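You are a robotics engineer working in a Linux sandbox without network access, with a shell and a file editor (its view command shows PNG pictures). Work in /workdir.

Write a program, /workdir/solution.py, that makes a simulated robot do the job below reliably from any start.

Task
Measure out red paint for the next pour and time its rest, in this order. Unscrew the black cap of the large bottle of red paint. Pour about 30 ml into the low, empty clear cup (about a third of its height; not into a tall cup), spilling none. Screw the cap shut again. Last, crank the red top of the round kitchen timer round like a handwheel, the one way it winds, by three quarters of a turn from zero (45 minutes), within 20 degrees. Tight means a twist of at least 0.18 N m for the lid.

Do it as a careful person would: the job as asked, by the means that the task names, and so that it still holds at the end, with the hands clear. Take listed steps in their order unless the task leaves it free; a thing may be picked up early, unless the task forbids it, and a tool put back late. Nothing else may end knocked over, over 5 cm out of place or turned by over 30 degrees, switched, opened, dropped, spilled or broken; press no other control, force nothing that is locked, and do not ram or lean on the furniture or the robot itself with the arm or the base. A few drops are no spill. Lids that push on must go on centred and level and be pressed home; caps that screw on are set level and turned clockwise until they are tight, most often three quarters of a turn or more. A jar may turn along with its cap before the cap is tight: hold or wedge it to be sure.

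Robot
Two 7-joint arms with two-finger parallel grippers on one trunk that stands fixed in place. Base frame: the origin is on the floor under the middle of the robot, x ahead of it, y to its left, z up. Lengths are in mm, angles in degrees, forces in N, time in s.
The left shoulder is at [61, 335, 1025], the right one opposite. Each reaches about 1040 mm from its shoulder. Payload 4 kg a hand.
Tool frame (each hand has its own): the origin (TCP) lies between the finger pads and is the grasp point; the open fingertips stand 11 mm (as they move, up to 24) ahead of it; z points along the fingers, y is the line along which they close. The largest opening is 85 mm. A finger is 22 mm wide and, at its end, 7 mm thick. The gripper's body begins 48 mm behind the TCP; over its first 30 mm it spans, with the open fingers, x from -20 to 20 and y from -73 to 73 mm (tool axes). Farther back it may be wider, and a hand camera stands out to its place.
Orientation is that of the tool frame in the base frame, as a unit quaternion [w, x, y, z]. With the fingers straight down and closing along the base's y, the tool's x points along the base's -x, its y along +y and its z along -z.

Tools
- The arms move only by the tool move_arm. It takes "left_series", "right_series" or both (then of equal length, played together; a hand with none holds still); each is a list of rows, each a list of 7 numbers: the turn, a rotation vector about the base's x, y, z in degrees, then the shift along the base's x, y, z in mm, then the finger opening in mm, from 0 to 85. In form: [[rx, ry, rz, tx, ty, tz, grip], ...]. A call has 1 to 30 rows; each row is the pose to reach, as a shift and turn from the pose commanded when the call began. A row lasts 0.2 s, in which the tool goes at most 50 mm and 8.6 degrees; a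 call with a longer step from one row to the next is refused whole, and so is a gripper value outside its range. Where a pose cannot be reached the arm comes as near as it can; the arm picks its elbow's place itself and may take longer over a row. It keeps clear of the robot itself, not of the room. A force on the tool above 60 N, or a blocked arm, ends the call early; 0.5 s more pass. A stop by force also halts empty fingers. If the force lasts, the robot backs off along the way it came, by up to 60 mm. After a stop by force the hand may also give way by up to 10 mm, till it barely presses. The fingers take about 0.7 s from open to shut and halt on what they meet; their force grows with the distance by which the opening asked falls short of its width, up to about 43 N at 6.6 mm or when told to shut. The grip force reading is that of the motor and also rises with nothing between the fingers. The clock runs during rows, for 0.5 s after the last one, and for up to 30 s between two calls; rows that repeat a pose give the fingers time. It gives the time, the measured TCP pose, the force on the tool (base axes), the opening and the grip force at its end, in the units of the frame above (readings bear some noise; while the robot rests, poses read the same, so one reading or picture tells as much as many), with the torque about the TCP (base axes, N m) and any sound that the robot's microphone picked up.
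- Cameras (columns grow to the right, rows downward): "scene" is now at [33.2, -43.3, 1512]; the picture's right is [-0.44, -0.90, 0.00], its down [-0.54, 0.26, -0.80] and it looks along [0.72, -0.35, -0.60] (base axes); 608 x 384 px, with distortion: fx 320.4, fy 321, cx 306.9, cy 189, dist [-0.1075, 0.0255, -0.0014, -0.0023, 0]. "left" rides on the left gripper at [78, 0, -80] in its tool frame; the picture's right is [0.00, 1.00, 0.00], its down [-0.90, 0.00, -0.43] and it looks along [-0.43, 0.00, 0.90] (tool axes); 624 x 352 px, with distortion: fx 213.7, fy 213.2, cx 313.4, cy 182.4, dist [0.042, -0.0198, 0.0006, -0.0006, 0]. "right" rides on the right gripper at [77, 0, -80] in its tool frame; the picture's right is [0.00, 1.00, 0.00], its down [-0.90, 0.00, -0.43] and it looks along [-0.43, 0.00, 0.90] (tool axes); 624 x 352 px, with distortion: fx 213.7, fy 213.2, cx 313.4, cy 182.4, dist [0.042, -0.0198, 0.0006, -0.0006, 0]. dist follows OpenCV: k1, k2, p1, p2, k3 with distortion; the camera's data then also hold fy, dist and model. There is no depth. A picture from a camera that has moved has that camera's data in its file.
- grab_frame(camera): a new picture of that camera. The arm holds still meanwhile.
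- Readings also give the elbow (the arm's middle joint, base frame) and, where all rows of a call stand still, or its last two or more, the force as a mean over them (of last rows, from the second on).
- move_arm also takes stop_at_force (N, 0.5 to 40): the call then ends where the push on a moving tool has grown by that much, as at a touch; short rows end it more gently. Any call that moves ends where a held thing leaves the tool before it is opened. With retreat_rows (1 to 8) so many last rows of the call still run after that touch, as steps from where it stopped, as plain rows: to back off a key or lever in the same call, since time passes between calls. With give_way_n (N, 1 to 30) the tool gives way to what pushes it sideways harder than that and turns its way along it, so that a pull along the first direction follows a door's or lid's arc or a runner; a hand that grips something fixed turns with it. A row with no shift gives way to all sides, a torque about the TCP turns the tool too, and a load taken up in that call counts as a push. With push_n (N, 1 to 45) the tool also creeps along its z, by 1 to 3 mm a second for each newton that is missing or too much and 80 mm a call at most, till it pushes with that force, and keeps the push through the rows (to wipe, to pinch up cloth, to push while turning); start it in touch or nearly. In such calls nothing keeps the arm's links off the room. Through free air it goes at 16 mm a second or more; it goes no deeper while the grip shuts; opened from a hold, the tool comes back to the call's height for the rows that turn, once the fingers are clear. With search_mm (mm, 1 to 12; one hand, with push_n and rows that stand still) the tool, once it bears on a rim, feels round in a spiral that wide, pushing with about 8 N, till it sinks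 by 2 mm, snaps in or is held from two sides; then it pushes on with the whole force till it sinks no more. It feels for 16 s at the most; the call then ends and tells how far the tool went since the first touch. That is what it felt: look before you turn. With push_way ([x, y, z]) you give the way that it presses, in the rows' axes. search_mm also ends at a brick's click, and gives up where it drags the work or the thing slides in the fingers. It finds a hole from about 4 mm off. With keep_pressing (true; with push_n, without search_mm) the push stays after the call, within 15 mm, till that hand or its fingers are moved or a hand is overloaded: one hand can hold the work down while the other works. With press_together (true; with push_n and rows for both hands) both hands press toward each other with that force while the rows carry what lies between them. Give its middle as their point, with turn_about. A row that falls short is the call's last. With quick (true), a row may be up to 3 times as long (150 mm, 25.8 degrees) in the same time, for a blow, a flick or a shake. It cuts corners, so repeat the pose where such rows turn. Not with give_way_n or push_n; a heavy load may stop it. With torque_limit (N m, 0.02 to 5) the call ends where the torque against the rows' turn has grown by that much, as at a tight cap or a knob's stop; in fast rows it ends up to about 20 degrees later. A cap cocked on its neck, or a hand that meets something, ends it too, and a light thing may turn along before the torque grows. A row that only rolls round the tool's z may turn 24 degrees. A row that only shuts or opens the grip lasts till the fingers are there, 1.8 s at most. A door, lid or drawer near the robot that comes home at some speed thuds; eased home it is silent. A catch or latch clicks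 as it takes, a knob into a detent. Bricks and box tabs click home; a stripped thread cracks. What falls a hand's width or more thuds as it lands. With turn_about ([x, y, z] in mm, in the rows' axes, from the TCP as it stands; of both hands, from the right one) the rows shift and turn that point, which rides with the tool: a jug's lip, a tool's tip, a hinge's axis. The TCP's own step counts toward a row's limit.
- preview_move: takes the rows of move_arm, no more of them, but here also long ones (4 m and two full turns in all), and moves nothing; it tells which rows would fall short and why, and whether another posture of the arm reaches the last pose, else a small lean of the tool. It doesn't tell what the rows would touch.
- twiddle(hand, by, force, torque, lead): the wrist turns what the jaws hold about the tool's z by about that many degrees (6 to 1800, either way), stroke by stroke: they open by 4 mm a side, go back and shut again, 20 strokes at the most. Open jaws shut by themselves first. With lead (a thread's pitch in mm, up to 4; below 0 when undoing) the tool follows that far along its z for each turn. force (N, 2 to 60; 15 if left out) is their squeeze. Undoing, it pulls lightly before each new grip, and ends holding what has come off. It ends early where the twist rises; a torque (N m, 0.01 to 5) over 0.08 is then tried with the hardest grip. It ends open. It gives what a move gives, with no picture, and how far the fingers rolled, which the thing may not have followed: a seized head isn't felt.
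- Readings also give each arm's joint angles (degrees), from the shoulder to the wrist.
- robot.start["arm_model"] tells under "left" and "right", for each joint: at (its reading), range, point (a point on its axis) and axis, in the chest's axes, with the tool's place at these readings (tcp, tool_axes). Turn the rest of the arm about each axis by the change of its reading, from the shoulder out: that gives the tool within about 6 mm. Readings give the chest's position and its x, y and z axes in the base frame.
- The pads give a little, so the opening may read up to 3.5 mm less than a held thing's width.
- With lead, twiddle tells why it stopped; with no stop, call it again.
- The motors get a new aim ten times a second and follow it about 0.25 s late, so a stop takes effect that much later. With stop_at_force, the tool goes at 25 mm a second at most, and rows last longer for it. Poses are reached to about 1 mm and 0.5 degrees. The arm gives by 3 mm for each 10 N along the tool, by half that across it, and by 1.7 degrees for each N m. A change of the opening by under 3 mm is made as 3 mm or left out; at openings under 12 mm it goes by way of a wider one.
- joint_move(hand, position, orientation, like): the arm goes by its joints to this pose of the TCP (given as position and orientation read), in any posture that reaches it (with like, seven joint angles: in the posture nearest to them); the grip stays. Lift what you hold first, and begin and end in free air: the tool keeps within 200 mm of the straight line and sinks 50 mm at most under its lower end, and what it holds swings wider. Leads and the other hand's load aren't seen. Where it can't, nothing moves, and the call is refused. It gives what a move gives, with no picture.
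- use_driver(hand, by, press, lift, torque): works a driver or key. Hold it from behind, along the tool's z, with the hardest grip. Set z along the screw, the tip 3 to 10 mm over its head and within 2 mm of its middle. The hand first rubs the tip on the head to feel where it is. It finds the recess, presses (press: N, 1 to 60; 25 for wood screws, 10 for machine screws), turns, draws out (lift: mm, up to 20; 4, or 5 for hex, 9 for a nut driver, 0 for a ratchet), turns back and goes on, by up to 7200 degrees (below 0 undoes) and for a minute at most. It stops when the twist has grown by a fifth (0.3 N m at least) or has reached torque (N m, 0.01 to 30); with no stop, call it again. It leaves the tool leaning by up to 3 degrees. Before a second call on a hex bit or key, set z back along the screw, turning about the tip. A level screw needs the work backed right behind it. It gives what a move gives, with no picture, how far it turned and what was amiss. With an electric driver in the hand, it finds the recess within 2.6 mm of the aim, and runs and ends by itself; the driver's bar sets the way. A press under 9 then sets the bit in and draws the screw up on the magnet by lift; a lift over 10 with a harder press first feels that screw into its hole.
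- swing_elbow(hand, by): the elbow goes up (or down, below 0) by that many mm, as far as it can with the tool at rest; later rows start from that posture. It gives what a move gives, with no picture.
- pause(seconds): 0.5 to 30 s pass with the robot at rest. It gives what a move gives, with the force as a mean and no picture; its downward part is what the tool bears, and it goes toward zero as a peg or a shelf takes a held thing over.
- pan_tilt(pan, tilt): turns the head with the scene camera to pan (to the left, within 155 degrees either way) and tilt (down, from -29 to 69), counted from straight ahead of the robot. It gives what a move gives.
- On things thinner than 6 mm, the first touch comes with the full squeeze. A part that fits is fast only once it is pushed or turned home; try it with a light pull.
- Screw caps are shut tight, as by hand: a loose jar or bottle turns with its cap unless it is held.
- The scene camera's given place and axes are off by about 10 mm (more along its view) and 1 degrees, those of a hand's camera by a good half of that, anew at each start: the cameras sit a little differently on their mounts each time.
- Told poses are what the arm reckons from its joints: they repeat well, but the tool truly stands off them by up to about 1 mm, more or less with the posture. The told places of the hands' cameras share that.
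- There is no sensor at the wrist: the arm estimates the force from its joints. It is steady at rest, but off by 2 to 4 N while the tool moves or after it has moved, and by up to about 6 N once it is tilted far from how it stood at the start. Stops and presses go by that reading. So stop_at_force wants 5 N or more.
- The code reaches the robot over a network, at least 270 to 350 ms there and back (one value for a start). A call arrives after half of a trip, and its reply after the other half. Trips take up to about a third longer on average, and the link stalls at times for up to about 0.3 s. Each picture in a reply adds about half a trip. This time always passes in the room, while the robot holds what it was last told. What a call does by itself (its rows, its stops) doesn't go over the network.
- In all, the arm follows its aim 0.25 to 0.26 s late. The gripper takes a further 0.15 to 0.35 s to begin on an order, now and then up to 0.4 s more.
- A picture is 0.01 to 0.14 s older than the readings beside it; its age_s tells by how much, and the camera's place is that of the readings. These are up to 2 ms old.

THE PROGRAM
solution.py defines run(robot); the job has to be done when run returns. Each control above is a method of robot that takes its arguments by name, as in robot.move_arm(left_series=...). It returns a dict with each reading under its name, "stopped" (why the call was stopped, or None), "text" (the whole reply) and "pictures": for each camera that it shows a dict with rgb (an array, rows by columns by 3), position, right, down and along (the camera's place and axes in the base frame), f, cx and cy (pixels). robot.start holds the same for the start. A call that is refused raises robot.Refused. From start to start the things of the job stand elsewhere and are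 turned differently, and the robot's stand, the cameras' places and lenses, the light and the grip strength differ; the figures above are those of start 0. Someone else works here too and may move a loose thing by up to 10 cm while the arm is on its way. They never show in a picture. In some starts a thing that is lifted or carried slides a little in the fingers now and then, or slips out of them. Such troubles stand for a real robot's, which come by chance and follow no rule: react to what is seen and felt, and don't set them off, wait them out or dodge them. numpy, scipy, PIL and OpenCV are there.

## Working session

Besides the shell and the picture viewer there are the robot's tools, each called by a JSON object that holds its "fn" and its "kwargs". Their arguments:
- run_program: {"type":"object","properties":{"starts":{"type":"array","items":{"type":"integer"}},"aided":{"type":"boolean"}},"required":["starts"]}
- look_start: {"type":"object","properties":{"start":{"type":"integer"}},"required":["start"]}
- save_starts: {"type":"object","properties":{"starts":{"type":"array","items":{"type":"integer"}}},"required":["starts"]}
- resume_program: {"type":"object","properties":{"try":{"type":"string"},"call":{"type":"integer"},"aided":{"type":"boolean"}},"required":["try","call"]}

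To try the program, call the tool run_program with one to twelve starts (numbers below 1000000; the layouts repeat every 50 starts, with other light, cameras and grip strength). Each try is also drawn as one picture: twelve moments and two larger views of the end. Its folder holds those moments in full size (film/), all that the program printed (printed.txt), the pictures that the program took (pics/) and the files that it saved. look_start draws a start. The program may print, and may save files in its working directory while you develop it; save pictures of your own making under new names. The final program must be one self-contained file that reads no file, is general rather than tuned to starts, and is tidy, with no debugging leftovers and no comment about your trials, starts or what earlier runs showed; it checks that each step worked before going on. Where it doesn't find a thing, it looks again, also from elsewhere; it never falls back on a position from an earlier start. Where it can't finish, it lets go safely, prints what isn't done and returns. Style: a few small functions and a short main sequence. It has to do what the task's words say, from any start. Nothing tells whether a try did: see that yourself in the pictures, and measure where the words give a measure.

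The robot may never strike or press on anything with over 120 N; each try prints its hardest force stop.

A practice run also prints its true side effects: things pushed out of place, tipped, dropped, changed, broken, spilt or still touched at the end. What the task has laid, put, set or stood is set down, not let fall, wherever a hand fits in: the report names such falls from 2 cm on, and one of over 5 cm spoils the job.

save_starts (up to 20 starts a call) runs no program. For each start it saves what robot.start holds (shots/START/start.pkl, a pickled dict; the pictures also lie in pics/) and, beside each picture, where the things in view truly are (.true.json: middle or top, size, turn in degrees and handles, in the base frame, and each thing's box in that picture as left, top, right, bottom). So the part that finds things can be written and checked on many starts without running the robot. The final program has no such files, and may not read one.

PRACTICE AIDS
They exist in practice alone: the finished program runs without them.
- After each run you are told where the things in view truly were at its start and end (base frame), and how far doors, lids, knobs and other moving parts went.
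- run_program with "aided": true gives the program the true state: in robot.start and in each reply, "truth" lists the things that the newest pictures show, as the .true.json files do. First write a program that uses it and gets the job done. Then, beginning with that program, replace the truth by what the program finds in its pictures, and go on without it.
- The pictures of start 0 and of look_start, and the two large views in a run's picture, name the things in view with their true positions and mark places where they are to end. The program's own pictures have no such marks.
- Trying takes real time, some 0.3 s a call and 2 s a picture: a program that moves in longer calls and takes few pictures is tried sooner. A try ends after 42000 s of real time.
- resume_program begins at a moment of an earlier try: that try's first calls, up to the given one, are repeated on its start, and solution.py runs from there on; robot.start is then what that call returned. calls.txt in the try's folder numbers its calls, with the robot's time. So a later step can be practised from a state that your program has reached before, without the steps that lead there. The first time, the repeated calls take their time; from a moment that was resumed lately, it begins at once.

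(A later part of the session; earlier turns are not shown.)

```bash
cd /workdir/dev; cat p0.py p1.py p2.py
```

```text
"""Measure out red paint, cap the bottle again and set the kitchen timer.

One hand holds the bottle from the side and pours; the other turns the cap and watches the level in the cup.
Poses are 4 x 4 matrices in the base frame, lengths are in mm and angles in degrees.
"""
import cv2
import numpy as np
from scipy.ndimage import gaussian_filter1d, map_coordinates, median_filter
from scipy.optimize import least_squares
from scipy.spatial.transform import Rotation

PAINT_ML = 30.0
TIMER_TURN = 270.0
CAP_TORQUE = 0.35

UP = np.array([0.0, 0.0, 1.0])
TABLE = 780.0
CELL = 2.5
GRID = np.stack(np.mgrid[540:1060:CELL, -700:700:CELL, TABLE:TABLE + 1], -1)[:, :, 0]
FREE_DEPTH = 300
ALOFT = TABLE + 240
WRIST = 310
SURE, SEEN = 0.72, 0.55
# Where a hand's camera overlooks the table: x, y to its own side, heading inward, pitch. It parks at the second.
LOOKOUTS = [(520, 130, 20, 42), (520, 420, 0, 42)], [(660, 420, 30, 35), (660, 0, 35, 35)]
GRIP_HEIGHT, GRIP_PITCH, STANDOFF = 72, 7, 75
CARRY_HEIGHT, POUR_HEIGHT = 120, 98
FIRST_ROLL, LAST_ROLL = 64, 115
BOTTLE_WIDTH, CAP_WIDTH = 49, 36
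DIAL_HEIGHT, DIAL_GAP, DIAL_PUSH = 62, 46, 35
FINGER_CORNER = np.array([-11, 0, 21.3])

# Round things as (radius, height over their foot).
FOOT = [(23.0, 0), (25.0, 4), (25.0, 30)]
SHOULDER = [(25.0, 92.3), (25.0, 112), (24.8, 114), (24.1, 116), (22.8, 118), (21.3, 120)]
NECK = [(14.95, 126), (14.95, 148)]
CAP = [(17.9, 130.4), (18.17, 131.5), (18.17, 149), (17.7, 150.6), (16.9, 151.2)]
CAP_SHUT, CAP_LOOSE = CAP[0][1], 134.0
DOME = [(30.5, 50.2), (29.9, 54.3), (27.6, 58.2)]
CUP_RIM = (35.9, 43.6)
CUP_INSIDE = [(24.3, 1.3), (34.2, 44)]
BULK = {"bottle": (26, 152), "cup": (37, 45), "timer": (32, 62), "cap": (19, 21)}
# How far a fit may shift and turn a thing that stands on the table, and one between the pads.
STANDING, GRIPPED = [5, 5, 0.01, 0.01, 0.01, 0.01], [4, 1, 4, 1, 2, 0.01]

# Outline of an open finger as its camera sees it: x, y, z in the tool frame, outward direction in the picture.
FINGER = np.array([
    (10.01, -43.28, 9.03, -90), (4.45, -42.49, 11.13, -11), (-5.22, -42.52, 11.14, -11),
    (-10.96, -42.60, 2.67, 25), (-10.99, -42.60, -11.71, 25), (-10.99, -42.59, -17.75, 25),
    (-11.04, -42.60, -23.14, 25), (10.85, -49.08, 3.16, -135), (6.79, -55.97, -3.99, -142),
    (6.77, -55.99, -13.44, -142), (6.71, -56.03, -21.38, -142), (11.91, -54.11, -29.54, -123),
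    (11.74, -56.15, -32.83, -123), (6.96, -62.92, -31.51, -104), (7.00, -66.30, -32.79, -104),
    (12.06, -68.81, -34.30, -90), (11.94, -71.63, -35.78, -121), (11.91, -73.44, -38.09, -121),
    (11.90, -73.55, -42.26, -135), (11.99, -73.13, -44.92, -135), (12.15, -72.65, -47.44, -135),
    (12.06, -72.47, -49.62, -135), (10.54, -13.53, -48.36, -90), (10.08, -8.74, -48.11, -90),
])
# Balls (x, y, z, radius) that cover hand, wrist and camera; the last three cover a held bottle.
HAND = np.array([
    (0, 44, 3, 14), (0, -44, 3, 14), (0, 56, -30, 19), (0, -56, -30, 19), (0, 48, -62, 23), (0, -48, -62, 23),
    (0, 0, -70, 25), (0, 0, -115, 39), (0, 0, -170, 46), (0, 0, -240, 48), (0, 0, -310, 55), (85, 0, -95, 23),
    (60, 28, -155, 20), (60, -28, -155, 20), (-55, 0, 7, 30), (-15, 0, 2, 26), (25, 0, -3, 26),
])


class Trouble(Exception):
    """A step did not work."""


# ---------------------------------------------------------------- geometry

def place(shift=(0, 0, 0), turn=(0, 0, 0)):
    pose = np.eye(4)
    pose[:3, :3] = Rotation.from_rotvec(turn, degrees=True).as_matrix()
    pose[:3, 3] = shift
    return pose


def aim(point, heading, pitch):
    """Tool pose with the fingers along the heading, pitched down, and the camera on top."""
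    return place(point, heading * UP) @ place(turn=(0, 90 + pitch, 0)) @ place(turn=180 * UP)


def apply(pose, points):
    return np.asarray(points) @ pose[:3, :3].T + pose[:3, 3]


def raised(pose, height):
    return place(height * UP) @ pose


def at_height(pose, height):
    return raised(pose, TABLE + height - pose[2, 3])


def under(point):
    return np.array([point[0], point[1], TABLE])


def backed(pose, distance):
    return pose @ place(-distance * UP)


def change(start, end):
    """Shift and turn from one pose to another, in the base's axes."""
    return end[:3, 3] - start[:3, 3], Rotation.from_matrix(end[:3, :3] @ start[:3, :3].T).as_rotvec(degrees=True)


def between(start, end, step, turn_step):
    """Poses along the straight way to the end, at most a step apart."""
    shift, turn = change(start, end)
    count = int(max(np.linalg.norm(shift) / step, np.linalg.norm(turn) / turn_step)) + 1
    origin = start[:3, 3]
    return [place(origin + t * shift, t * turn) @ place(-origin) @ start for t in np.linspace(0, 1, count + 1)[1:]]


def bearing(vector):
    return np.degrees(np.arctan2(vector[1], vector[0]))


def apart(a, b):
    return np.hypot(a[..., 0] - b[..., 0], a[..., 1] - b[..., 1])


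def ring(radius, height, angles=range(0, 360, 5)):
    a = np.radians(angles)
    return np.c_[radius * np.cos(a), radius * np.sin(a), np.full(len(a), height)]


def solid(profile):
    return np.vstack([ring(*point) for point in profile])


# ---------------------------------------------------------------- pictures

class View:
    """A picture with the true pose of its camera."""

    def __init__(self, picture, mount_error):
        told = place(picture["position"])
        told[:3, :3] = np.column_stack([picture["right"], picture["down"], picture["along"]])
        self.picture, self.pose = picture, told @ mount_error
        self.eye = self.pose[:3, 3]
        r, g, b = cv2.split(cv2.GaussianBlur(picture["rgb"].astype(np.float32), (0, 0), 0.6))
        self.grey = (r + g + b) / 3
        self.darkness = -self.grey
        self.redness = r - 2 * g
        self.red = np.clip(((r - np.maximum(g, b)) / (r + 15) - 0.3) / 0.2, 0, 1)
        self.black = np.clip((0.62 - self.grey / np.percentile(self.grey, 70)) / 0.15, 0, 1 - self.red)
        self.vivid = np.clip((np.ptp([r, g, b], 0) / (np.max([r, g, b], 0) + 15) - 0.35) / 0.15, 0, 1)

    def project(self, points):
        p = self.picture
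        x, y, z = np.moveaxis(apply(np.linalg.inv(self.pose), points), -1, 0)
        z = np.maximum(z, np.hypot(x, y) / 1.9)
        x, y = x / z, y / z
        k1, k2, p1, p2, k3 = p["dist"]
        r = x * x + y * y
        gain = 1 + r * (k1 + r * (k2 + r * k3)) + 2 * (p1 * y + p2 * x)
        return np.stack([p["f"] * (x * gain + p2 * r) + p["cx"], p["fy"] * (y * gain + p1 * r) + p["cy"]], -1)

    def at(self, image, points):
        """The image's values where the points show; NaN outside the picture."""
        return sample(image, self.project(points), np.nan)


def sample(image, pixels, outside=0.0):
    return map_coordinates(image, [pixels[..., 1], pixels[..., 0]], order=1, cval=outside)


def find_edges(image, pixels, normals, reach, least, order=1):
    """The strongest fall (order 1) or bright line (order 2) along each normal, and whether there is one."""
    line = pixels[:, None] + np.arange(-reach - 2, reach + 2.01, 0.125)[:, None] * normals[:, None]
    along = (normals[:, ::-1] * [1, -1])[:, None]
    profile = np.mean([sample(image, line + k * along, np.nan) for k in (-1, 0, 1)], 0)
    strength = -gaussian_filter1d(profile, 5 * order, order=order, truncate=6)[:, 16:-16] * 8 ** order
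    best = strength.argmax(1)
    found = (strength.max(1) > least) & (best > 0) & (best < strength.shape[1] - 1)
    return line[np.arange(len(line)), best + 16], found


def fit_outlines(outlines, guess, spread, reaches):
    """Fit the values of a model to the picture's edges; gives them and the share of the outlines that agrees.

    For given values, outlines lists: their pixels as a function of the values, their normals, the image in which
    they show, and how they show there.
    """
    values = guess = np.array(guess, float)
    for reach in reaches:
        matches = [(pixels_at, normals, *find_edges(image, pixels_at(values), normals, reach, *kind))
                   for pixels_at, normals, image, kind in outlines(values)]

        def misses(v):
            return np.concatenate([((at(v) - edges) * normals).sum(1)[found] for at, normals, edges, found in matches])

        values = least_squares(lambda v: np.r_[misses(v) / (0.15 * reach), (v - guess) / spread], values,
                               loss="soft_l1", x_scale=spread, max_nfev=12).x
    return values, (abs(misses(values)) < 1).sum() / (sum(len(match[1]) for match in matches) + 1)


# Convex parts: their points, where (y, z) their outline shows, in which image, and how (least strength, order).
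PARTS = {
    "foot": (solid(FOOT), lambda y, z: z < 25, "redness", (6, 1)),
    "shoulder": (solid(SHOULDER), lambda y, z: z < 119, "redness", (6, 1)),
    "neck": (solid(NECK), lambda y, z: abs(z - 138) < 9, "redness", (6, 1)),
    "cap": (solid(CAP), lambda y, z: z > 133, "darkness", (6, 1)),
    "loose cap": (solid(CAP) - CAP_SHUT * UP, lambda y, z: z > -1, "darkness", (6, 1)),
    "dome": (solid(DOME), lambda y, z: z > 0, "redness", (6, 1)),
    "rim": (ring(*CUP_RIM), lambda y, z: z > 0, "grey", (0.5, 2)),
}


def fit_parts(view, names, pose, spread, reaches=(8, 5, 3, 2)):
    """Refine the pose of a thing from the outlines of its parts."""
    def pixels(values, points):
        return view.project(apply(pose @ place(values[:3], values[3:]), points))

    def outline(values, cloud, shows, image, kind):
        flat = pixels(values, cloud)
        hull = cv2.convexHull(flat.astype(np.float32), returnPoints=False)[:, 0]
        loop = np.c_[cloud, flat][np.r_[hull, hull[0]]]
        length = np.r_[0, np.cumsum(apart(loop[1:, 3:], loop[:-1, 3:]))]
        even = np.stack([np.interp(np.arange(120) * length[-1] / 120, length, c) for c in loop.T], 1)
        tangent = np.roll(even[:, 3:], -1, 0) - np.roll(even[:, 3:], 1, 0)
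        normals = tangent[:, ::-1] * [1, -1] / (np.linalg.norm(tangent, axis=1)[:, None] + 1e-9)
        keep = shows(even[:, 1], even[:, 2])
        return lambda v: pixels(v, even[keep, :3]), normals[keep], getattr(view, image), kind

    values, share = fit_outlines(lambda v: [outline(v, *PARTS[name]) for name in names], np.zeros(6), spread, reaches)
    return pose @ place(values[:3], values[3:]), share


def mount_error(picture, tool):
    """How the camera truly sits against its told pose, from the outline of the open fingers."""
    view = View(picture, np.eye(4))
    points = apply(np.linalg.inv(view.pose) @ tool, np.r_[FINGER[:, :3], FINGER[:, :3] * [1, -1, 1]])
    normals = ring(1, 0, np.r_[FINGER[:, 3], 180 - FINGER[:, 3]])[:, :2]
    view.pose = np.eye(4)
    shifts = np.mgrid[-18:19:1.5, -18:19:1.5, -24:25:2].reshape(3, -1).T
    pixels = view.project(points - shifts[:, None])
    light = np.log(cv2.GaussianBlur(view.grey, (0, 0), 1.5) + 10)
    contrast = sample(light, pixels + 2.5 * normals, np.nan) - sample(light, pixels - 2.5 * normals, np.nan)
    shift = shifts[np.nansum(np.clip(contrast, -0.4, 0.4), 1).argmax()]

    def pixels_at(v):
        return view.project(apply(np.linalg.inv(place(v[:3], v[3:6])), points)) + v[6] * normals

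    values, share = fit_outlines(lambda _: [(pixels_at, normals, view.darkness, (5, 1))], [*shift, 0, 0, 0, 0],
                                 [5, 5, 5, 0.5, 0.5, 0.5, 0.2], (5, 3, 2))
    return place(values[:3], values[3:6]), share


def facing(view, image, spots, probes):
    """Mean of the image at probes (toward the camera, sideways, up) round each spot."""
    toward = (view.eye - spots) * [1, 1, 0] / (apart(view.eye, spots)[..., None] + 1e-6)
    side = np.cross(UP, toward)
    return np.mean([view.at(image, spots + a * toward + b * side + c * UP) for a, b, c in probes], 0)


def bottle_score(view, spots):
    foot = facing(view, view.red, spots, np.r_[ring(25, 7, (-45, 0, 45)), ring(25, 20, (-45, 0, 45))])
    shoulder = facing(view, view.red, spots, np.r_[ring(25, 98, (-45, 0, 45)), ring(23, 116, (-55, 0, 55))])
    beside = facing(view, view.red, spots, np.r_[ring(34, 0, (-90, -40, 0, 40, 90)), ring(33, 105, (-90, 90))])
    return np.minimum(foot, shoulder) - beside


def timer_score(view, spots):
    top = facing(view, view.red, spots, np.r_[ring(24, 56, range(0, 360, 45)), [(0, 0, 60)]])
    return top - 1.5 * facing(view, view.red, spots, ring(38, 54, range(0, 360, 30)))


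def cup_score(view, spots):
    """High where a thin bright ring stands at the height of the low cup's rim over a clear wall."""
    light = np.log(view.grey + 10)
    inner, rim, outer = (np.array([view.at(light, spots + p) for p in ring(r, CUP_RIM[1], range(0, 360, 15))])
                         for r in CUP_RIM[0] + np.array([-5, 0, 5]))
    line = np.clip((rim - (inner + outer) / 2) / 0.03, -1, 1) - np.clip(abs(inner - outer) / 0.3 - 0.5, 0, 1)
    far_wall = np.r_[ring(30, CUP_RIM[1], range(120, 241, 15)), ring(20, CUP_RIM[1], range(150, 211, 30))]
    return line.mean(0) - np.minimum(5 * facing(view, view.vivid, spots, far_wall), 0.5)


def cap_score(view, spots):
    wall = facing(view, view.black, spots, np.vstack([ring(18, z, range(-60, 61, 20)) for z in (7, 14)]))
    top = facing(view, view.black, spots, ring(12, 21, range(0, 360, 60)))
    beside = facing(view, view.black, spots, np.r_[ring(28, 0, range(-90, 91, 30)), ring(28, 21, range(90, 271, 30))])
    return 0.8 * wall + 0.2 * top - 1.5 * beside


SCORES = {"bottle": bottle_score, "timer": timer_score, "cup": cup_score, "cap": cap_score}


def search(name, views, spots):
    """The spot at which the views show the thing best, and how well."""
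    scores = np.clip(np.nan_to_num([SCORES[name](view, spots) for view in views]), 0, 1)
    best = (scores ** 3).sum(0).argmax()
    return spots[best], scores[:, best].max()


def table_edge(views):
    """Slope and offset of the table's front edge, x = slope * y + offset."""
    y = np.arange(-450, 451, 15.0)
    slope, offset = (a.ravel() for a in np.mgrid[-0.25:0.25:0.005, 500:780:2.0])
    lines = np.stack(np.broadcast_arrays(slope[:, None] * y + offset[:, None], y, TABLE), -1)
    score = 0
    for view in views:
        near, far = view.project(lines - [4, 0, 0]), view.project(lines + [4, 0, 0])
        for channel in cv2.split(np.log(view.picture["rgb"].astype(np.float32) + 10))[::2]:
            score += np.nansum(np.minimum(abs(sample(channel, far, np.nan) - sample(channel, near, np.nan)), 0.2), 1)
    return slope[score.argmax()], offset[score.argmax()]


# ---------------------------------------------------------------- arms

class Arm:
    """One arm with its gripper and camera.

    pose is the pose last commanded, width that of the thing held (0 for none), load a held bottle's pose in the tool.
    """

    def __init__(self, robot, name):
        self.robot, self.name = robot, name
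        self.side = 1 if name == "left" else -1
        self.shoulder = np.array([61.0, 335.0 * self.side, 1025.0])
        self.reading, self.opening, self.mount = robot.start, 85, np.eye(4)
        self.pose, self.width, self.load = self.measured(), 0, None

    def read(self, key):
        return np.array(self.reading[f"{self.name}_{key}"])

    def measured(self):
        return place(self.read("position"), Rotation.from_quat(np.roll(self.read("orientation"), -1)).as_rotvec(degrees=True))

    def move(self, *way, step=35, turn_step=7, **options):
        """Go through the poses in straight lines; gives why it stopped early, or None."""
        poses = [p for a, b in zip((self.pose, *way), way) for p in between(a, b, step, turn_step)]
        for first in range(0, len(poses), 30):
            part = poses[first:first + 30]
            rows = [np.r_[(*change(self.pose, p)[::-1], self.opening)].tolist() for p in part]
            self.reading = self.robot.move_arm(**{self.name + "_series": rows}, **options)
            self.pose = part[-1]
            shift, turn = np.linalg.norm(change(self.pose, self.measured()), axis=1)
            stopped = self.reading["stopped"] or ("it fell short" if shift > 8 or turn > 4 else None)
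            if stopped or "push_n" in options:
                self.pose = self.measured()
            if self.read("finger_gap") < self.width - 5:
                self.width = 0
                raise Trouble(f"the {self.name} hand lost what it held")
            if stopped:
                return stopped
        return None

    def go(self, *way, **options):
        stopped = self.move(*way, **options)
        if stopped == "it fell short" and np.linalg.norm(change(self.pose, way[-1])[0]) < 30:
            stopped = self.move(way[-1], **options)
        if stopped:
            raise Trouble(f"the {self.name} arm stopped: {stopped}")

    def open(self, opening):
        self.opening, self.width = opening, 0
        self.move(self.pose)

    def take(self, width):
        self.opening = 0
        self.move(self.pose)
        if abs(self.read("finger_gap") - width) > 3.5:
            raise Trouble(f"the {self.name} hand missed its grip")
        self.width = width

    def twiddle(self, **options):
        self.reading = self.robot.twiddle(hand=self.name, **options)
        self.pose, self.width = self.measured(), 0
        return self.reading["stopped"] or ""

    def look(self):
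        return View(self.robot.grab_frame(camera=self.name)["pictures"][self.name], self.mount)

    def wrist(self, pose):
        return apply(pose, -WRIST * UP) - self.shoulder

    def strain(self, *poses):
        """0 where the arm is at ease in all the poses, 1 where it is all but stretched or folded."""
        spans = np.linalg.norm([self.wrist(pose) for pose in poses], axis=1)
        return max((spans.max() - 660) / 62, (400 - spans.min()) / 115, 0)

    def aloft(self, pose):
        """The pose lifted over all that stands on the table, and drawn into easy reach."""
        pose = raised(pose, max(ALOFT - pose[2, 3], 0))
        wrist = self.wrist(pose)
        flat = np.sqrt(np.clip(wrist @ wrist, 330 ** 2, 690 ** 2) - wrist[2] ** 2)
        return place(wrist * [1, 1, 0] * (flat / np.hypot(*wrist[:2]) - 1)) @ pose

    def travel(self, pose):
        """Go up, swing over into an untwisted posture with the elbow high, and come down to the pose."""
        up, twist = self.aloft(self.pose), self.side * self.read("joint angles")[6]
        self.go(up, *[up @ place(turn=-share * twist * UP) for share in (0.5, 1) if abs(twist) > 100])
        over = self.aloft(pose)
        like = [-self.side * bearing(self.wrist(over)), 45, 0, 90, 0, -120 * over[2, 2] - 70, 0]
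        try:
            self.reading = self.robot.joint_move(
                hand=self.name, position=over[:3, 3].tolist(), like=np.array(like).tolist(),
                orientation=np.roll(Rotation.from_matrix(over[:3, :3]).as_quat(), 1).tolist())
            self.pose = self.measured() if self.reading["stopped"] else over
        except self.robot.Refused:
            self.go(over)
        self.go(pose)

    def park(self):
        self.opening, rest = 85, aim((520, 420 * self.side, ALOFT), 0, 42)
        if not np.allclose(self.pose, rest):
            self.travel(rest)

    def withdraw(self):
        """Open the fingers, draw them back from whatever is between them, and park."""
        if self.pose[2, 3] < ALOFT - 10:
            self.open(min(float(self.read("finger_gap")) + 25, 85))
            clear = raised(self.pose, 28)
            self.move(clear, backed(clear, STANDOFF * (1 + clear[2, 2])), step=15)
        self.park()
```

```bash
cd /workdir/dev; cat p3.py p4.py
```

```text
# ---------------------------------------------------------------- planning

class Bench:
    """What is known: the table's front edge, where the things are, where the bottle was, and the timer's setting."""

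    def __init__(self):
        self.edge, self.places, self.home = None, {}, None
        self.zero, self.wound = None, 0.0

    def depth(self, points):
        return points[..., 0] - np.polyval(self.edge, points[..., 1])

    def spots(self):
        """Where the things may stand: on the front part of the table."""
        return GRID[abs(self.depth(GRID) - 190) < 190]

    def room(self, spots):
        """How far a bottle at each spot would stand from the other things and from the ends of the free table."""
        gaps = [apart(spots, spot) - BULK[name][0] for name, spot in self.places.items() if name != "bottle"]
        return np.min([*gaps, self.depth(spots) + 20, FREE_DEPTH + 20 - self.depth(spots)], 0) - BULK["bottle"][0]

    def crowding(self, poses, balls, but):
        """0 where the balls that ride with the tool keep well clear of the things, 1 where they all but touch."""
        centres = np.array([apply(pose, balls[:, :3]) for pose in poses])

        def gap(across, top):
            return (np.hypot(np.maximum(across, 0), np.maximum(centres[..., 2] - TABLE - top, 0)) - balls[:, 3]).min()

        gaps = [gap(apart(centres, spot) - BULK[name][0], BULK[name][1]) for name, spot in self.places.items() if name != but]
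        return max(0, (25 - min(gaps)) / 20, (10 - gap(FREE_DEPTH - self.depth(centres), 60)) / 40)


def cheapest(options):
    """Of (loads, value) pairs, the value whose loads keep farthest under 1, with its cost."""
    return min(((np.sum(np.power(loads, 4)), value) for loads, value in options), key=lambda option: option[0])


def side_grip(spot, heading):
    return aim(spot + GRIP_HEIGHT * UP, heading, GRIP_PITCH)


def headings(arm, spot):
    """Headings from which the arm may come to a spot, each with how awkward it is."""
    straight = bearing(spot - arm.shoulder)
    return [(straight + off, (abs(off) + 40) / 140) for off in range(-60, 61, 10) if abs(straight + off) < 95]


def plan_grip(bench, arm, spot):
    def option(heading, awkward):
        grip = side_grip(spot, heading)
        way = [backed(grip, d) for d in (0, STANDOFF / 2, STANDOFF)]
        return (awkward, arm.strain(*way), bench.crowding(way, HAND, "bottle")), grip

    return cheapest(option(*heading) for heading in headings(arm, spot))


def plan_stand(bench, arm, near):
    """The grip with which the bottle can be stood at a spot, or as near to it as there is room."""
    def option(spot):
        cost, grip = plan_grip(bench, arm, spot)
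        return (cost ** 0.25, (apart(spot, near) / 60) ** 0.25, max(1.3 - bench.room(spot) / 20, 0)), grip

    return cheapest(option(under(near) + shift) for shift in [0, *np.vstack([ring(r, 0, range(0, 360, 30)) for r in (35, 70, 110)])])


def plan_route(bench, arm, goal):
    """The poses over which the bottle is lifted and taken round the other things to above the goal."""
    start, end = at_height(arm.pose, CARRY_HEIGHT), at_height(goal, CARRY_HEIGHT)
    a, b = start[:3, 3], end[:3, 3]

    def option(spot):
        share = apart(a, spot) / (apart(a, spot) + apart(spot, b) + 1)
        via = aim(spot + CARRY_HEIGHT * UP, (1 - share) * bearing(start[:3, 2]) + share * bearing(end[:3, 2]), GRIP_PITCH)
        tight = np.maximum(1 - bench.room(np.r_[np.linspace(a, spot, 25), np.linspace(spot, b, 25)]) / 45, 0)
        return (arm.strain(via), (apart(a, spot) + apart(spot, b) - apart(a, b) + 100) / 500, *tight), via

    return start, cheapest(option(spot) for spot in GRID[::8, ::8].reshape(-1, 3) if bench.room(spot) > 30)[1], end


def cap_grip(arm, foot, pitch=90):
    """The grip on a cap whose rim is at foot, with the fingertips just short of that rim."""
    height = 1.5 + 10.5 * np.sin(np.radians(pitch)) + 11 * np.cos(np.radians(pitch))
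    return backed(aim(foot + height * UP, bearing(foot - arm.shoulder), pitch), 12)


def plan_cap_grip(bench, arm, spot):
    """The pitch, as steep as may be, at which the arm reaches a cap on the table."""
    def option(pitch):
        grip = cap_grip(arm, spot, pitch)
        return ((pitch < 90) * (250 - pitch) / 160, arm.strain(grip, raised(grip, 80)), bench.crowding([grip], HAND[:-3], "cap")), pitch

    return cheapest(option(pitch) for pitch in (90, 75, 60, 45))


def hindrance(grip, spot):
    """0 where the hand on the bottle leaves ample room for an upright hand at the spot, 1 where it leaves none."""
    return max(115 - (apart(apply(grip, HAND[:, :3]), spot) - HAND[:, 3]).min(), 0) / 40


def front_spots(bench, arm, depths):
    return [np.array([np.polyval(bench.edge, y) + depth, y, TABLE]) for y in arm.side * np.arange(-60, 540, 20) for depth in depths]


def plan_cap_rest(bench, turner, grip):
    """A spot for the cap beside the bottle, which stands in the holder's grip."""
    def option(spot):
        return (plan_cap_grip(bench, turner, spot)[0] ** 0.25, hindrance(grip, spot), 28 / bench.depth(spot),
                apart(spot, grip[:3, 3]) / 350, 110 / (apart(spot, bench.places["cup"]) + 1)), spot

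    return cheapest(option(spot) for spot in front_spots(bench, turner, (35, 50, 70, 100)))


def plan_work(bench, holder, turner):
    """The holder's grip at a free spot of the table over which the turner can stand upright."""
    def option(spot, trouble):
        strain = turner.strain(aim(spot + 180 * UP, 0, 90))
        cost, grip = plan_grip(bench, holder, spot) if strain < 1.2 else (99, side_grip(spot, 0))
        in_the_way = hindrance(grip, bench.places["cap"]) if "cap" in bench.places else 0
        return (strain, cost ** 0.25, in_the_way, trouble, 30 / bench.depth(spot), apart(spot, bench.places["cup"]) / 900), grip

    return cheapest([option(bench.places["bottle"], 0)] + [option(spot, 0.8) for spot in front_spots(bench, turner, (38, 50, 70))])


def poured(holder, grip, roll):
    """The pose at a roll of the wrist; as the bottle tips, it comes lower and nearer to the cup."""
    away = np.interp(roll, (30, 78), (1, 0))
    return raised(grip, away * (CARRY_HEIGHT - POUR_HEIGHT)) @ place((0, -20 * away * holder.side, 0), holder.side * roll * UP)


def over_cup(holder, grip, load, cup):
    """The grip, shifted so that the bottle's mouth is over the cup when the paint runs."""
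    return place((cup - apply(poured(holder, grip, 88) @ load, 153 * UP)) * [1, 1, 0]) @ grip


def plan_pour(bench, holder):
    """The upright pose from which rolling the wrist brings the bottle's mouth over the cup."""
    cup = bench.places["cup"]

    def option(heading, awkward):
        grip = over_cup(holder, aim(cup + POUR_HEIGHT * UP, heading, GRIP_PITCH), np.linalg.inv(side_grip(0, 0)), cup)
        way = [poured(holder, grip, roll) for roll in (0, 30, 60, 80, 100)]
        unsafe = np.clip(1.4 - bench.room(way[0][:3, 3]) / 30, 0, 1.1)
        return (awkward, holder.strain(grip), bench.crowding(way, HAND, "bottle"), unsafe), grip

    return cheapest(option(*heading) for heading in headings(holder, cup))


def plan_watch(bench, turner, pour_heading):
    """A pose from which the turner's camera sees into the cup from under the bottle's mouth."""
    def option(off):
        pose = aim(bench.places["cup"], pour_heading - turner.side * off, 30) @ place((12, 0, -222))
        return ((abs(off - 80) + 40) / 100, turner.strain(pose), bench.crowding([pose], HAND[:-3], "bottle")), pose

    return cheapest(option(off) for off in range(60, 131, 10))


def plan_roles(bench, arms):
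    """The arms as holder and turner, whichever way round suits the places of the things."""
    def cost(holder, turner):
        other = plan_cap_grip(bench, turner, bench.places["cap"]) if "cap" in bench.places else plan_pour(bench, holder)
        return plan_grip(bench, holder, bench.places["bottle"])[0] + plan_work(bench, holder, turner)[0] + other[0]

    return min((arms, arms[::-1]), key=lambda pair: cost(*pair))


def on_dial(timer, heading):
    """The pose in which the lower corners of the fingertips are just over the timer's top."""
    return aim(timer + DIAL_HEIGHT * UP, heading, 18) @ place(-FINGER_CORNER)


def before_dial(timer, heading):
    """The pose from which the camera reads the timer's scale."""
    return backed(aim(timer + 75 * UP, heading, 15), 80)


def plan_strokes(bench, arms):
    """The arm for the timer, the heading at which its strokes begin, and their length."""
    timer = bench.places["timer"]

    def option(arm, first, stroke, awkward):
        way = [before_dial(timer, first)] + [on_dial(timer, first - turn) for turn in np.linspace(0, stroke, 5)]
        return (awkward, (110 - stroke) / 85, arm.strain(*way), bench.crowding(way, HAND[:-3], "timer")), (arm, first, stroke)

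    return cheapest(option(arm, heading + stroke / 2, stroke, awkward)
                    for arm in arms for heading, awkward in headings(arm, timer) for stroke in (70, 46, 30))


# ---------------------------------------------------------------- finding and measuring

def survey(bench, arms, needed):
    """Calibrate the hand cameras and find the table's edge and the things; looks from more places if one is missing."""
    shots = {arm: [] for arm in arms}
    for lookouts, least in zip(LOOKOUTS, (SURE, SEEN)):
        for arm in arms:
            arm.park()
            for x, y, inward, pitch in lookouts:
                pose = aim((x, y * arm.side, ALOFT), -inward * arm.side, pitch)
                arm.go(pose, pose)
                picture = arm.look().picture
                shots[arm].append((*mount_error(picture, arm.measured()), picture))
            arm.mount = max(shots[arm], key=lambda shot: shot[1])[0]
            log('mount', arm.name, [(s[0][:3, 3].round(1), float(round(s[1], 2))) for s in shots[arm]])  # DEBUG
            arm.park()
        views = [View(picture, arm.mount) for arm in arms for _, _, picture in shots[arm]]
        bench.edge = bench.edge or table_edge(views)
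        found = {name: search(name, views, bench.spots()) for name in {*needed, *bench.places}}
        log('survey', {name: (spot[:2].tolist(), float(round(score, 2))) for name, (spot, score) in found.items()})  # DEBUG
        bench.places.update({name: spot for name, (spot, score) in found.items() if score > (least if name in needed else SURE)})
        missing = [name for name in needed if found[name][1] <= least]
        if not missing:
            return
    raise Trouble(f"the {missing[0]} is not to be seen")


def locate(bench, arm, name):
    """Note and give the exact place of a thing, which has to be about where it was last seen."""
    parts, reaches = {"bottle": (["foot", "shoulder"], (12, 8, 5, 3, 2)), "timer": (["dome"], (8, 5, 3, 2)),
                      "cup": (["rim"], (4, 3, 2)), "cap": (["loose cap"], (8, 5, 3, 2))}[name]
    view, spots = arm.look(), bench.spots()
    spot, score = search(name, [view], spots[apart(spots, bench.places[name]) < 22])
    pose, share = fit_parts(view, parts, place(spot), STANDING, reaches)
    log('locate', name, spot[:2], round(score, 2), pose[:2, 3].round(1), round(share, 2))  # DEBUG
    if score < 0.25 or share < SEEN:
        raise Trouble(f"the {name} is no longer where it was")
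    bench.places[name] = under(pose[:3, 3])
    return bench.places[name]


def in_hand(arm):
    """Measure anew how the bottle sits between the pads; gives its pose in the base frame and the view."""
    view, tool = arm.look(), arm.measured()
    fits = []
    for slide in sorted(np.mgrid[-12:7:6, :1, -6:7:6].reshape(3, -1).T, key=np.linalg.norm):
        guess = tool @ place(slide) @ arm.load
        top = "neck" if is_open(guess, view) else "cap"
        fits.append(fit_parts(view, ["shoulder", top], guess, GRIPPED, (12, 8, 5, 3, 2)))
        if fits[-1][1] > 0.64:
            break
    pose, share = max(fits, key=lambda fit: fit[1])
    log('in_hand', top, len(fits), round(share, 2), 'mid', apply(pose, 74 * UP).round(1), 'cap', apply(pose, 141 * UP).round(1), 'lean', np.degrees(pose[:2, 2]).round(1), 'slid', apply(np.linalg.inv(tool) @ pose, GRIP_HEIGHT * UP).round(1))  # DEBUG
    if share > 0.45:
        arm.load = np.linalg.inv(tool) @ pose
    if share <= 0.45 or np.linalg.norm(apply(arm.load, GRIP_HEIGHT * UP)) > 22:
        raise Trouble("the bottle has slid in the fingers")
    return pose, view


def is_open(bottle, view):
    """Whether the bottle's red neck shows."""
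    near = bearing(apply(np.linalg.inv(bottle), view.eye)) + np.arange(-40, 41, 10)
    return np.mean([view.at(view.red, apply(bottle, ring(NECK[0][0], z, near))) > 0.5 for z in (137, 140, 143)]) > 0.5


def cap_gap(bottle, view):
    """How far the cap's rim stands over its place when shut, at the most."""
    pose = fit_parts(view, ["shoulder"], place(bottle[:3, 3]), [3, 3, 3, 0.01, 0.01, 0.01])[0]
    gaps = np.arange(-2, 22, 0.1)
    near = bearing(view.eye - pose[:3, 3]) + np.arange(-44, 45, 3)
    wall = view.at(view.redness + view.grey, apply(pose, [ring(CAP[0][0], CAP_SHUT + gap, near) for gap in gaps]))
    rims = gaussian_filter1d(np.nan_to_num(wall).reshape(len(gaps), 3, -1).mean(2), 4, 0, 1).argmin(0)
    log('cap_gap', gaps[rims].round(1))  # DEBUG
    return gaps[rims].max()


def paint_in(view, cup):
    """Millilitres in the cup, from how high the red stands on its far wall; the first of the stream counts as 1."""
    (r0, z0), (r1, z1) = CUP_INSIDE
    heights = np.arange(z0, z1 - 4, 0.2)
    radii = np.interp(heights, (z0, z1), (r0, r1))
    far = bearing(cup - view.eye) + np.arange(-60, 61, 5)
    wall = cup + np.array([ring(r, z, far) for r, z in zip(radii, heights)])
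    redness = view.at(view.redness, wall)
    red = view.at(view.red, wall) > 0.5
    if red[:10].mean() < 0.2:
        return float(red.any(1).mean() > 0.25)
    half = (np.median(redness[red]) + np.percentile(redness, 15)) / 2
    top = min(int(np.percentile((redness > half).sum(0), 45)), len(heights) - 1)
    return np.pi * (heights[top] - z0) * (r0 ** 2 + r0 * radii[top] + radii[top] ** 2) / 3000


def read_scale(view, timer):
    """Bearing of one of the dial's numerals, which stand 60 apart, and of the base's red mark (None if hidden)."""
    angles = bearing(view.eye - timer) + np.arange(-60, 60)

    def relief(image, radius, heights):
        band = np.mean([view.at(image, timer + ring(radius, z, angles)) for z in heights], 0)
        return band - median_filter(band, 41, mode="mirror")

    ink, mark = relief(view.darkness, 30.5, range(43, 48)), relief(view.redness + view.grey, 31, range(24, 31))
    numeral = np.degrees(np.angle(ink @ np.exp(6j * np.radians(angles)))) / 6
    log('scale', round(numeral, 1), round(abs(ink @ np.exp(6j * np.radians(angles)))), round(angles[mark.argmax()], 1), round(mark.max(), 1))  # DEBUG
    return numeral, angles[mark.argmax()] if mark.max() > 6 else None
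```

```bash
cd /workdir/dev; cat p5.py; cat build.sh xb.sh ed.py lg.sh sum.py
```

```text
# ---------------------------------------------------------------- the bottle

def close_on_bottle(arm, spot):
    arm.go(side_grip(spot, bearing(arm.pose[:3, 2])), step=12)
    arm.take(BOTTLE_WIDTH)
    arm.load = np.linalg.inv(side_grip(0, 0))


def hold_bottle(bench, arm):
    if not arm.width:
        grip = plan_grip(bench, arm, bench.places["bottle"])[1]
        arm.travel(raised(backed(grip, 2 * STANDOFF), 115))
        for distance in (STANDOFF, STANDOFF - 15):
            arm.go(backed(side_grip(locate(bench, arm, "bottle"), bearing(grip[:3, 2])), distance))
        close_on_bottle(arm, bench.places["bottle"])


def carry(bench, arm, goal):
    """Take the bottle gently to above the goal, watching how it sits in the fingers."""
    for pose, step in zip(plan_route(bench, arm, goal), (6, 20, 20)):
        arm.go(pose, step=step, turn_step=4)
        in_hand(arm)


def set_down(arm):
    """Lower the bottle till it stands and open the fingers, so that it settles upright."""
    drop = apply(arm.pose @ arm.load, solid(FOOT))[:, 2].min() - TABLE
    arm.move(raised(arm.pose, -drop - 1.5), step=4, stop_at_force=12)
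    arm.open(70)


def present(bench, holder, turner):
    """Hold the bottle standing where the turner can work on it; gives its pose and a view of it."""
    hold_bottle(bench, holder)
    grip = plan_work(bench, holder, turner)[1]
    if np.linalg.norm(change(holder.pose, grip)[0]) > 5:
        carry(bench, holder, grip)
        set_down(holder)
        bench.places["bottle"] = under(apply(in_hand(holder)[0], 120 * UP))
        close_on_bottle(holder, bench.places["bottle"])
    return in_hand(holder)


def put_back(bench, holder, turner):
    hold_bottle(bench, holder)
    if apart(holder.pose[:3, 3], bench.home) > 15:
        carry(bench, holder, plan_stand(bench, holder, bench.home)[1])
    set_down(holder)
    bench.places["bottle"] = under(in_hand(holder)[0][:3, 3])
    holder.withdraw()


# ---------------------------------------------------------------- the cap

def unscrew(turner, bottle):
    seat = cap_grip(turner, apply(bottle, CAP_SHUT * UP))
    turner.opening = 60
    turner.travel(raised(seat, 28))
    turner.go(seat, seat, step=10)
    turner.take(CAP_WIDTH)
    if not any("come off" in turner.twiddle(by=-540, force=40, torque=1.5, lead=-3) for _ in range(3)):
        raise Trouble("the cap does not come off")
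    turner.width = CAP_WIDTH
    turner.go(raised(turner.pose, seat[2, 3] + 26 - turner.pose[2, 3]), step=6)


def lay_cap(bench, holder, turner):
    spot = bench.places["cap"] = plan_cap_rest(bench, turner, holder.pose)[1]
    start = at_height(turner.pose, 180)
    shift = (spot - start[:3, 3]) * [1, 1, 0]
    turner.go(start, place(shift / 2) @ start, *[at_height(place(shift) @ start, z) for z in (100, 34)], step=20)
    turner.move(at_height(turner.pose, 23), step=2, stop_at_force=6)
    turner.withdraw()


def open_bottle(bench, holder, turner):
    bottle, view = present(bench, holder, turner)
    if not is_open(bottle, view):
        unscrew(turner, bottle)
        lay_cap(bench, holder, turner)
        if not is_open(*in_hand(holder)):
            raise Trouble("the cap is still on the bottle")


def fetch_cap(bench, turner, bottle):
    """Pick the cap up from the table and bring it over the neck; gives the pose that seats it."""
    pitch = plan_cap_grip(bench, turner, bench.places["cap"])[1]
    turner.opening = 60
    turner.travel(raised(cap_grip(turner, bench.places["cap"], pitch), 60))
    grip = cap_grip(turner, locate(bench, turner, "cap"), pitch)
    turner.go(raised(grip, 30), grip, grip, step=10)
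    turner.take(CAP_WIDTH)
    turner.look()  # DEBUG
    seat = cap_grip(turner, apply(bottle, CAP_LOOSE * UP), pitch)
    turner.go(raised(grip, 40), step=6)
    halfway = place(change(seat, grip)[0] * [0.5, 0.5, 0]) @ raised(seat, 24)
    turner.go(raised(grip, 80), halfway, raised(seat, 24), raised(seat, 24), step=20)
    return seat


def close_bottle(bench, holder, turner):
    bottle, view = present(bench, holder, turner)
    upright = cap_grip(turner, apply(bottle, CAP_LOOSE * UP))
    if is_open(bottle, view):
        seat = fetch_cap(bench, turner, bottle)
    else:
        unscrew(turner, bottle)
        seat = raised(turner.pose, upright[2, 3] - turner.pose[2, 3])
    holder.look()  # DEBUG
    turner.move(raised(seat, -5), step=3, stop_at_force=6)
    log('seat', round(turner.pose[2, 3] - seat[2, 3], 1))  # DEBUG
    if turner.pose[2, 3] > seat[2, 3] + 5:
        turner.move(turner.pose, turner.pose, push_n=8, search_mm=5, push_way=[0, 0, -1])
        log('seat', round(turner.pose[2, 3] - seat[2, 3], 1))  # DEBUG
    holder.look()  # DEBUG
    turner.open(50)
    turner.pose = turner.measured()
    bench.places.pop("cap", None)
    turner.go(upright, upright, step=5)
    tight = any("torque" in turner.twiddle(by=540, force=30, torque=CAP_TORQUE, lead=3) for _ in range(2))
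    turner.withdraw()
    if not tight or cap_gap(*in_hand(holder)) > 0.8:
        raise Trouble("the cap is not tight")


# ---------------------------------------------------------------- the paint

def dose(holder, turner, grip, cup):
    """Tip the bottle bit by bit while the level in the cup is watched."""
    roll, ml = FIRST_ROLL, paint_in(turner.look(), cup)
    while ml < PAINT_ML - 7:
        rise = 0
        while ml + np.clip(rise, 3.8, 8) < PAINT_ML:
            if rise < 0.4:
                roll += 0.5 if ml else 1 if roll > 79 else 2
                if roll > LAST_ROLL:
                    raise Trouble("no more paint runs into the cup")
                holder.go(poured(holder, grip, roll), turn_step=3)
            before, ml = ml, paint_in(turner.look(), cup)
            rise = max(ml - before, 0)
            log('roll', roll, 'ml', round(ml, 1))  # DEBUG
        holder.go(poured(holder, grip, roll - 12), turn_step=4.1)
        holder.robot.pause(seconds=2)
        roll, ml = roll - 1.5, paint_in(turner.look(), cup)
        log('poured', ml)  # DEBUG
    return ml


def pour(bench, holder, turner):
    hold_bottle(bench, holder)
    grip = plan_pour(bench, holder)[1]
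    carry(bench, holder, poured(holder, grip, 0))
    turner.travel(plan_watch(bench, turner, bearing(grip[:3, 2]))[1])
    for rolls in ((0, 30, FIRST_ROLL), (FIRST_ROLL,)):
        grip = over_cup(holder, grip, holder.load, locate(bench, turner, "cup"))
        holder.go(*[poured(holder, grip, roll) for roll in rolls], turn_step=3)
        in_hand(holder)
    ml = dose(holder, turner, grip, bench.places["cup"])
    holder.go(*[poured(holder, grip, roll) for roll in (30, 0)], turn_step=4)
    turner.park()
    print(f"The cup holds about {ml:.0f} ml.")


# ---------------------------------------------------------------- the timer

def crank(arm, timer, first, angle):
    """Turn the top clockwise under the fingertips, pressing so that the base stays; gives the hand's turn."""
    start = on_dial(timer, first)
    down = -UP - 0.25 * ring(1, 0, [bearing(timer - arm.shoulder)])[0]
    arm.opening = DIAL_GAP
    arm.go(raised(start, 25), raised(start, 12), raised(start, 6), start, step=20)
    before = arm.measured()
    arm.move(*[start] * 12, *[on_dial(timer, first - turn) for turn in np.linspace(0, angle, 15)[1:]],
             push_n=DIAL_PUSH, push_way=down.tolist())
    turned = -change(before, arm.pose)[1][2]
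    arm.move(place(-0.7 * max(arm.read("ft_force")[2] - 4, 0) * down) @ arm.pose, step=10)
    arm.open(85)
    arm.move(raised(arm.pose, 50), step=25)
    arm.pose = arm.measured()
    arm.go(raised(on_dial(timer, first - angle / 2), 35), raised(start, 35))
    return turned


def wind_timer(bench, *arms):
    arm, first, stroke = plan_strokes(bench, arms)[1]
    arm.travel(raised(before_dial(bench.places["timer"], first), 130))
    locate(bench, arm, "timer")
    for _ in range(16):
        arm.go(before_dial(bench.places["timer"], first))
        timer = locate(bench, arm, "timer")
        numeral, mark = read_scale(arm.look(), timer)
        bench.zero = next(angle for angle in (mark, bench.zero, numeral) if angle is not None)
        bench.wound += (bench.zero - numeral - bench.wound + 45) % 60 - 45
        log('wound', round(bench.wound, 1))  # DEBUG
        if bench.wound > TIMER_TURN - 4:
            return arm.park()
        bench.wound += crank(arm, timer, first, min(stroke, TIMER_TURN + 4 - bench.wound))
    raise Trouble("the timer's top does not follow")


# ---------------------------------------------------------------- the job

def let_go(bench, holder, turner):
    """Put down whatever is held and take the hands clear."""
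    if turner.width:
        lay_cap(bench, holder, turner)
    turner.withdraw()
    if holder.width:
        here = side_grip(under(holder.pose[:3, 3]), bearing(holder.pose[:3, 2]))
        if holder.pose[2, 0] < 0.95:
            holder.go(at_height(here, CARRY_HEIGHT), turn_step=4)
        if bench.crowding([here], HAND, "bottle") > 1:
            holder.go(*plan_route(bench, holder, plan_stand(bench, holder, here[:3, 3])[1]), step=10, turn_step=3)
        set_down(holder)
    holder.withdraw()


def run(robot):
    steps = [("unscrew the cap", open_bottle, ["bottle", "cup", "timer"]), ("pour the paint", pour, ["bottle", "cup"]),
             ("screw the cap shut", close_bottle, ["bottle"]), ("put the bottle back", put_back, ["bottle"]),
             ("wind the timer", wind_timer, ["timer"])]
    bench, arms = Bench(), (Arm(robot, "left"), Arm(robot, "right"))
    for arm in arms:
        arm.move(place(np.array([480, 400 * arm.side, 1080]) - arm.pose[:3, 3]) @ arm.pose)
    for tries_left in range(10, -1, -1):
        try:
            let_go(bench, *arms)
            if tries_left:
                survey(bench, arms, steps[0][2])
                bench.home = bench.places["bottle"] if bench.home is None else bench.home
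                arms = plan_roles(bench, arms)
                while steps:
                    steps[0][1](bench, *arms)
                    steps.pop(0)
                return
        except (Trouble, robot.Refused) as trouble:
            print(f"Trying to {steps[0][0]}: {trouble}.")
            log('TROUBLE', steps[0][0], trouble)  # DEBUG
    print("Not done:", ", ".join(step[0] for step in steps))
#!/bin/bash
# build.sh dev | final
cd /workdir
if [ "$1" = final ]; then cat dev/p[0-9].py | grep -v '# DEBUG' > solution.py; else cat dev/p[0-9].py dev/rec.py > solution.py; fi
python3 -m py_compile solution.py; rm -rf __pycache__; wc -l solution.py
#!/bin/bash
cd /workdir; cat dev/p[0-9].py dev/$1.py dev/rec.py > solution.py; python3 -m py_compile solution.py; rm -rf __pycache__; date
def sub(f,a,b):
    f='/workdir/dev/'+f+'.py'; s=open(f).read(); assert a in s,(f,a); open(f,'w').write(s.replace(a,b))
def cut(f,a,b,new):
    f='/workdir/dev/'+f+'.py'; s=open(f).read(); i=s.index(a); j=s.index(b,i) if b else len(s); open(f,'w').write(s[:i]+new+s[j:])
#!/bin/bash
sed 's/ move_arm//; s/, /,/g; s/\.0\b//g' /workdir/runs/$1/log.txt | cut -c1-${2:-200}
import sys,re
for d in sys.argv[1:]:
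    L=open(d+'/log.txt').read().split('\n'); print('==',d)
    sq=lambda s:re.sub(r'\s+',' ',s).replace('[ ','[').replace(' ]',']').replace(', ',',')
    g=lambda p:[sq(l[len(p):]).strip() for l in L if l.startswith(p)]
    r=[l.split() for l in L if l.startswith('roll')]
    print(' survey',[re.findall(r"'(\w\w)\w*': \(\[[^]]*\],([\d.]{1,4})",x) for x in g('survey')].__repr__().replace("'",'').replace(', ',' '))
    print(' locate',' '.join(f"{x.split()[0][:3]}:{x.split(']')[1].split()[0][:4]}/{x.split()[-1]}" for x in g('locate')))
    print(' slid',' '.join(f"{x.split()[2]}{'*'+x.split()[1] if x.split()[1]!='1' else ''}:{x[x.index('slid')+6:].split()[0]}" for x in g('in_hand')))
    print(' dose',' '.join(f'{a[1]}:{a[3]}' for a in r if float(a[3])>0),'|',[round(float(x),1) for x in g('poured')],'seat',g('seat'),'gap',g('cap_gap'))
    for l in L:
        if l.startswith(('REFUSED','TROUBLE')): print(' ',sq(l)[:160])
        elif 'gap=' in l and ('stopped' in l or 'rolled' in l or 'sound' in l):
            t=sq(l[l.index(']',l.index('J='))+1:]).replace('; the commanded pose is now the measured pose','').replace('the twist at the wrist rose to the ','').replace('its thread and is still held','').replace('stopped','st').replace('fingers ','')
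            print(' ',l.split()[0],l.split()[2][-30:],t[:110])
    print(' wound',' '.join(g('wound')))
```

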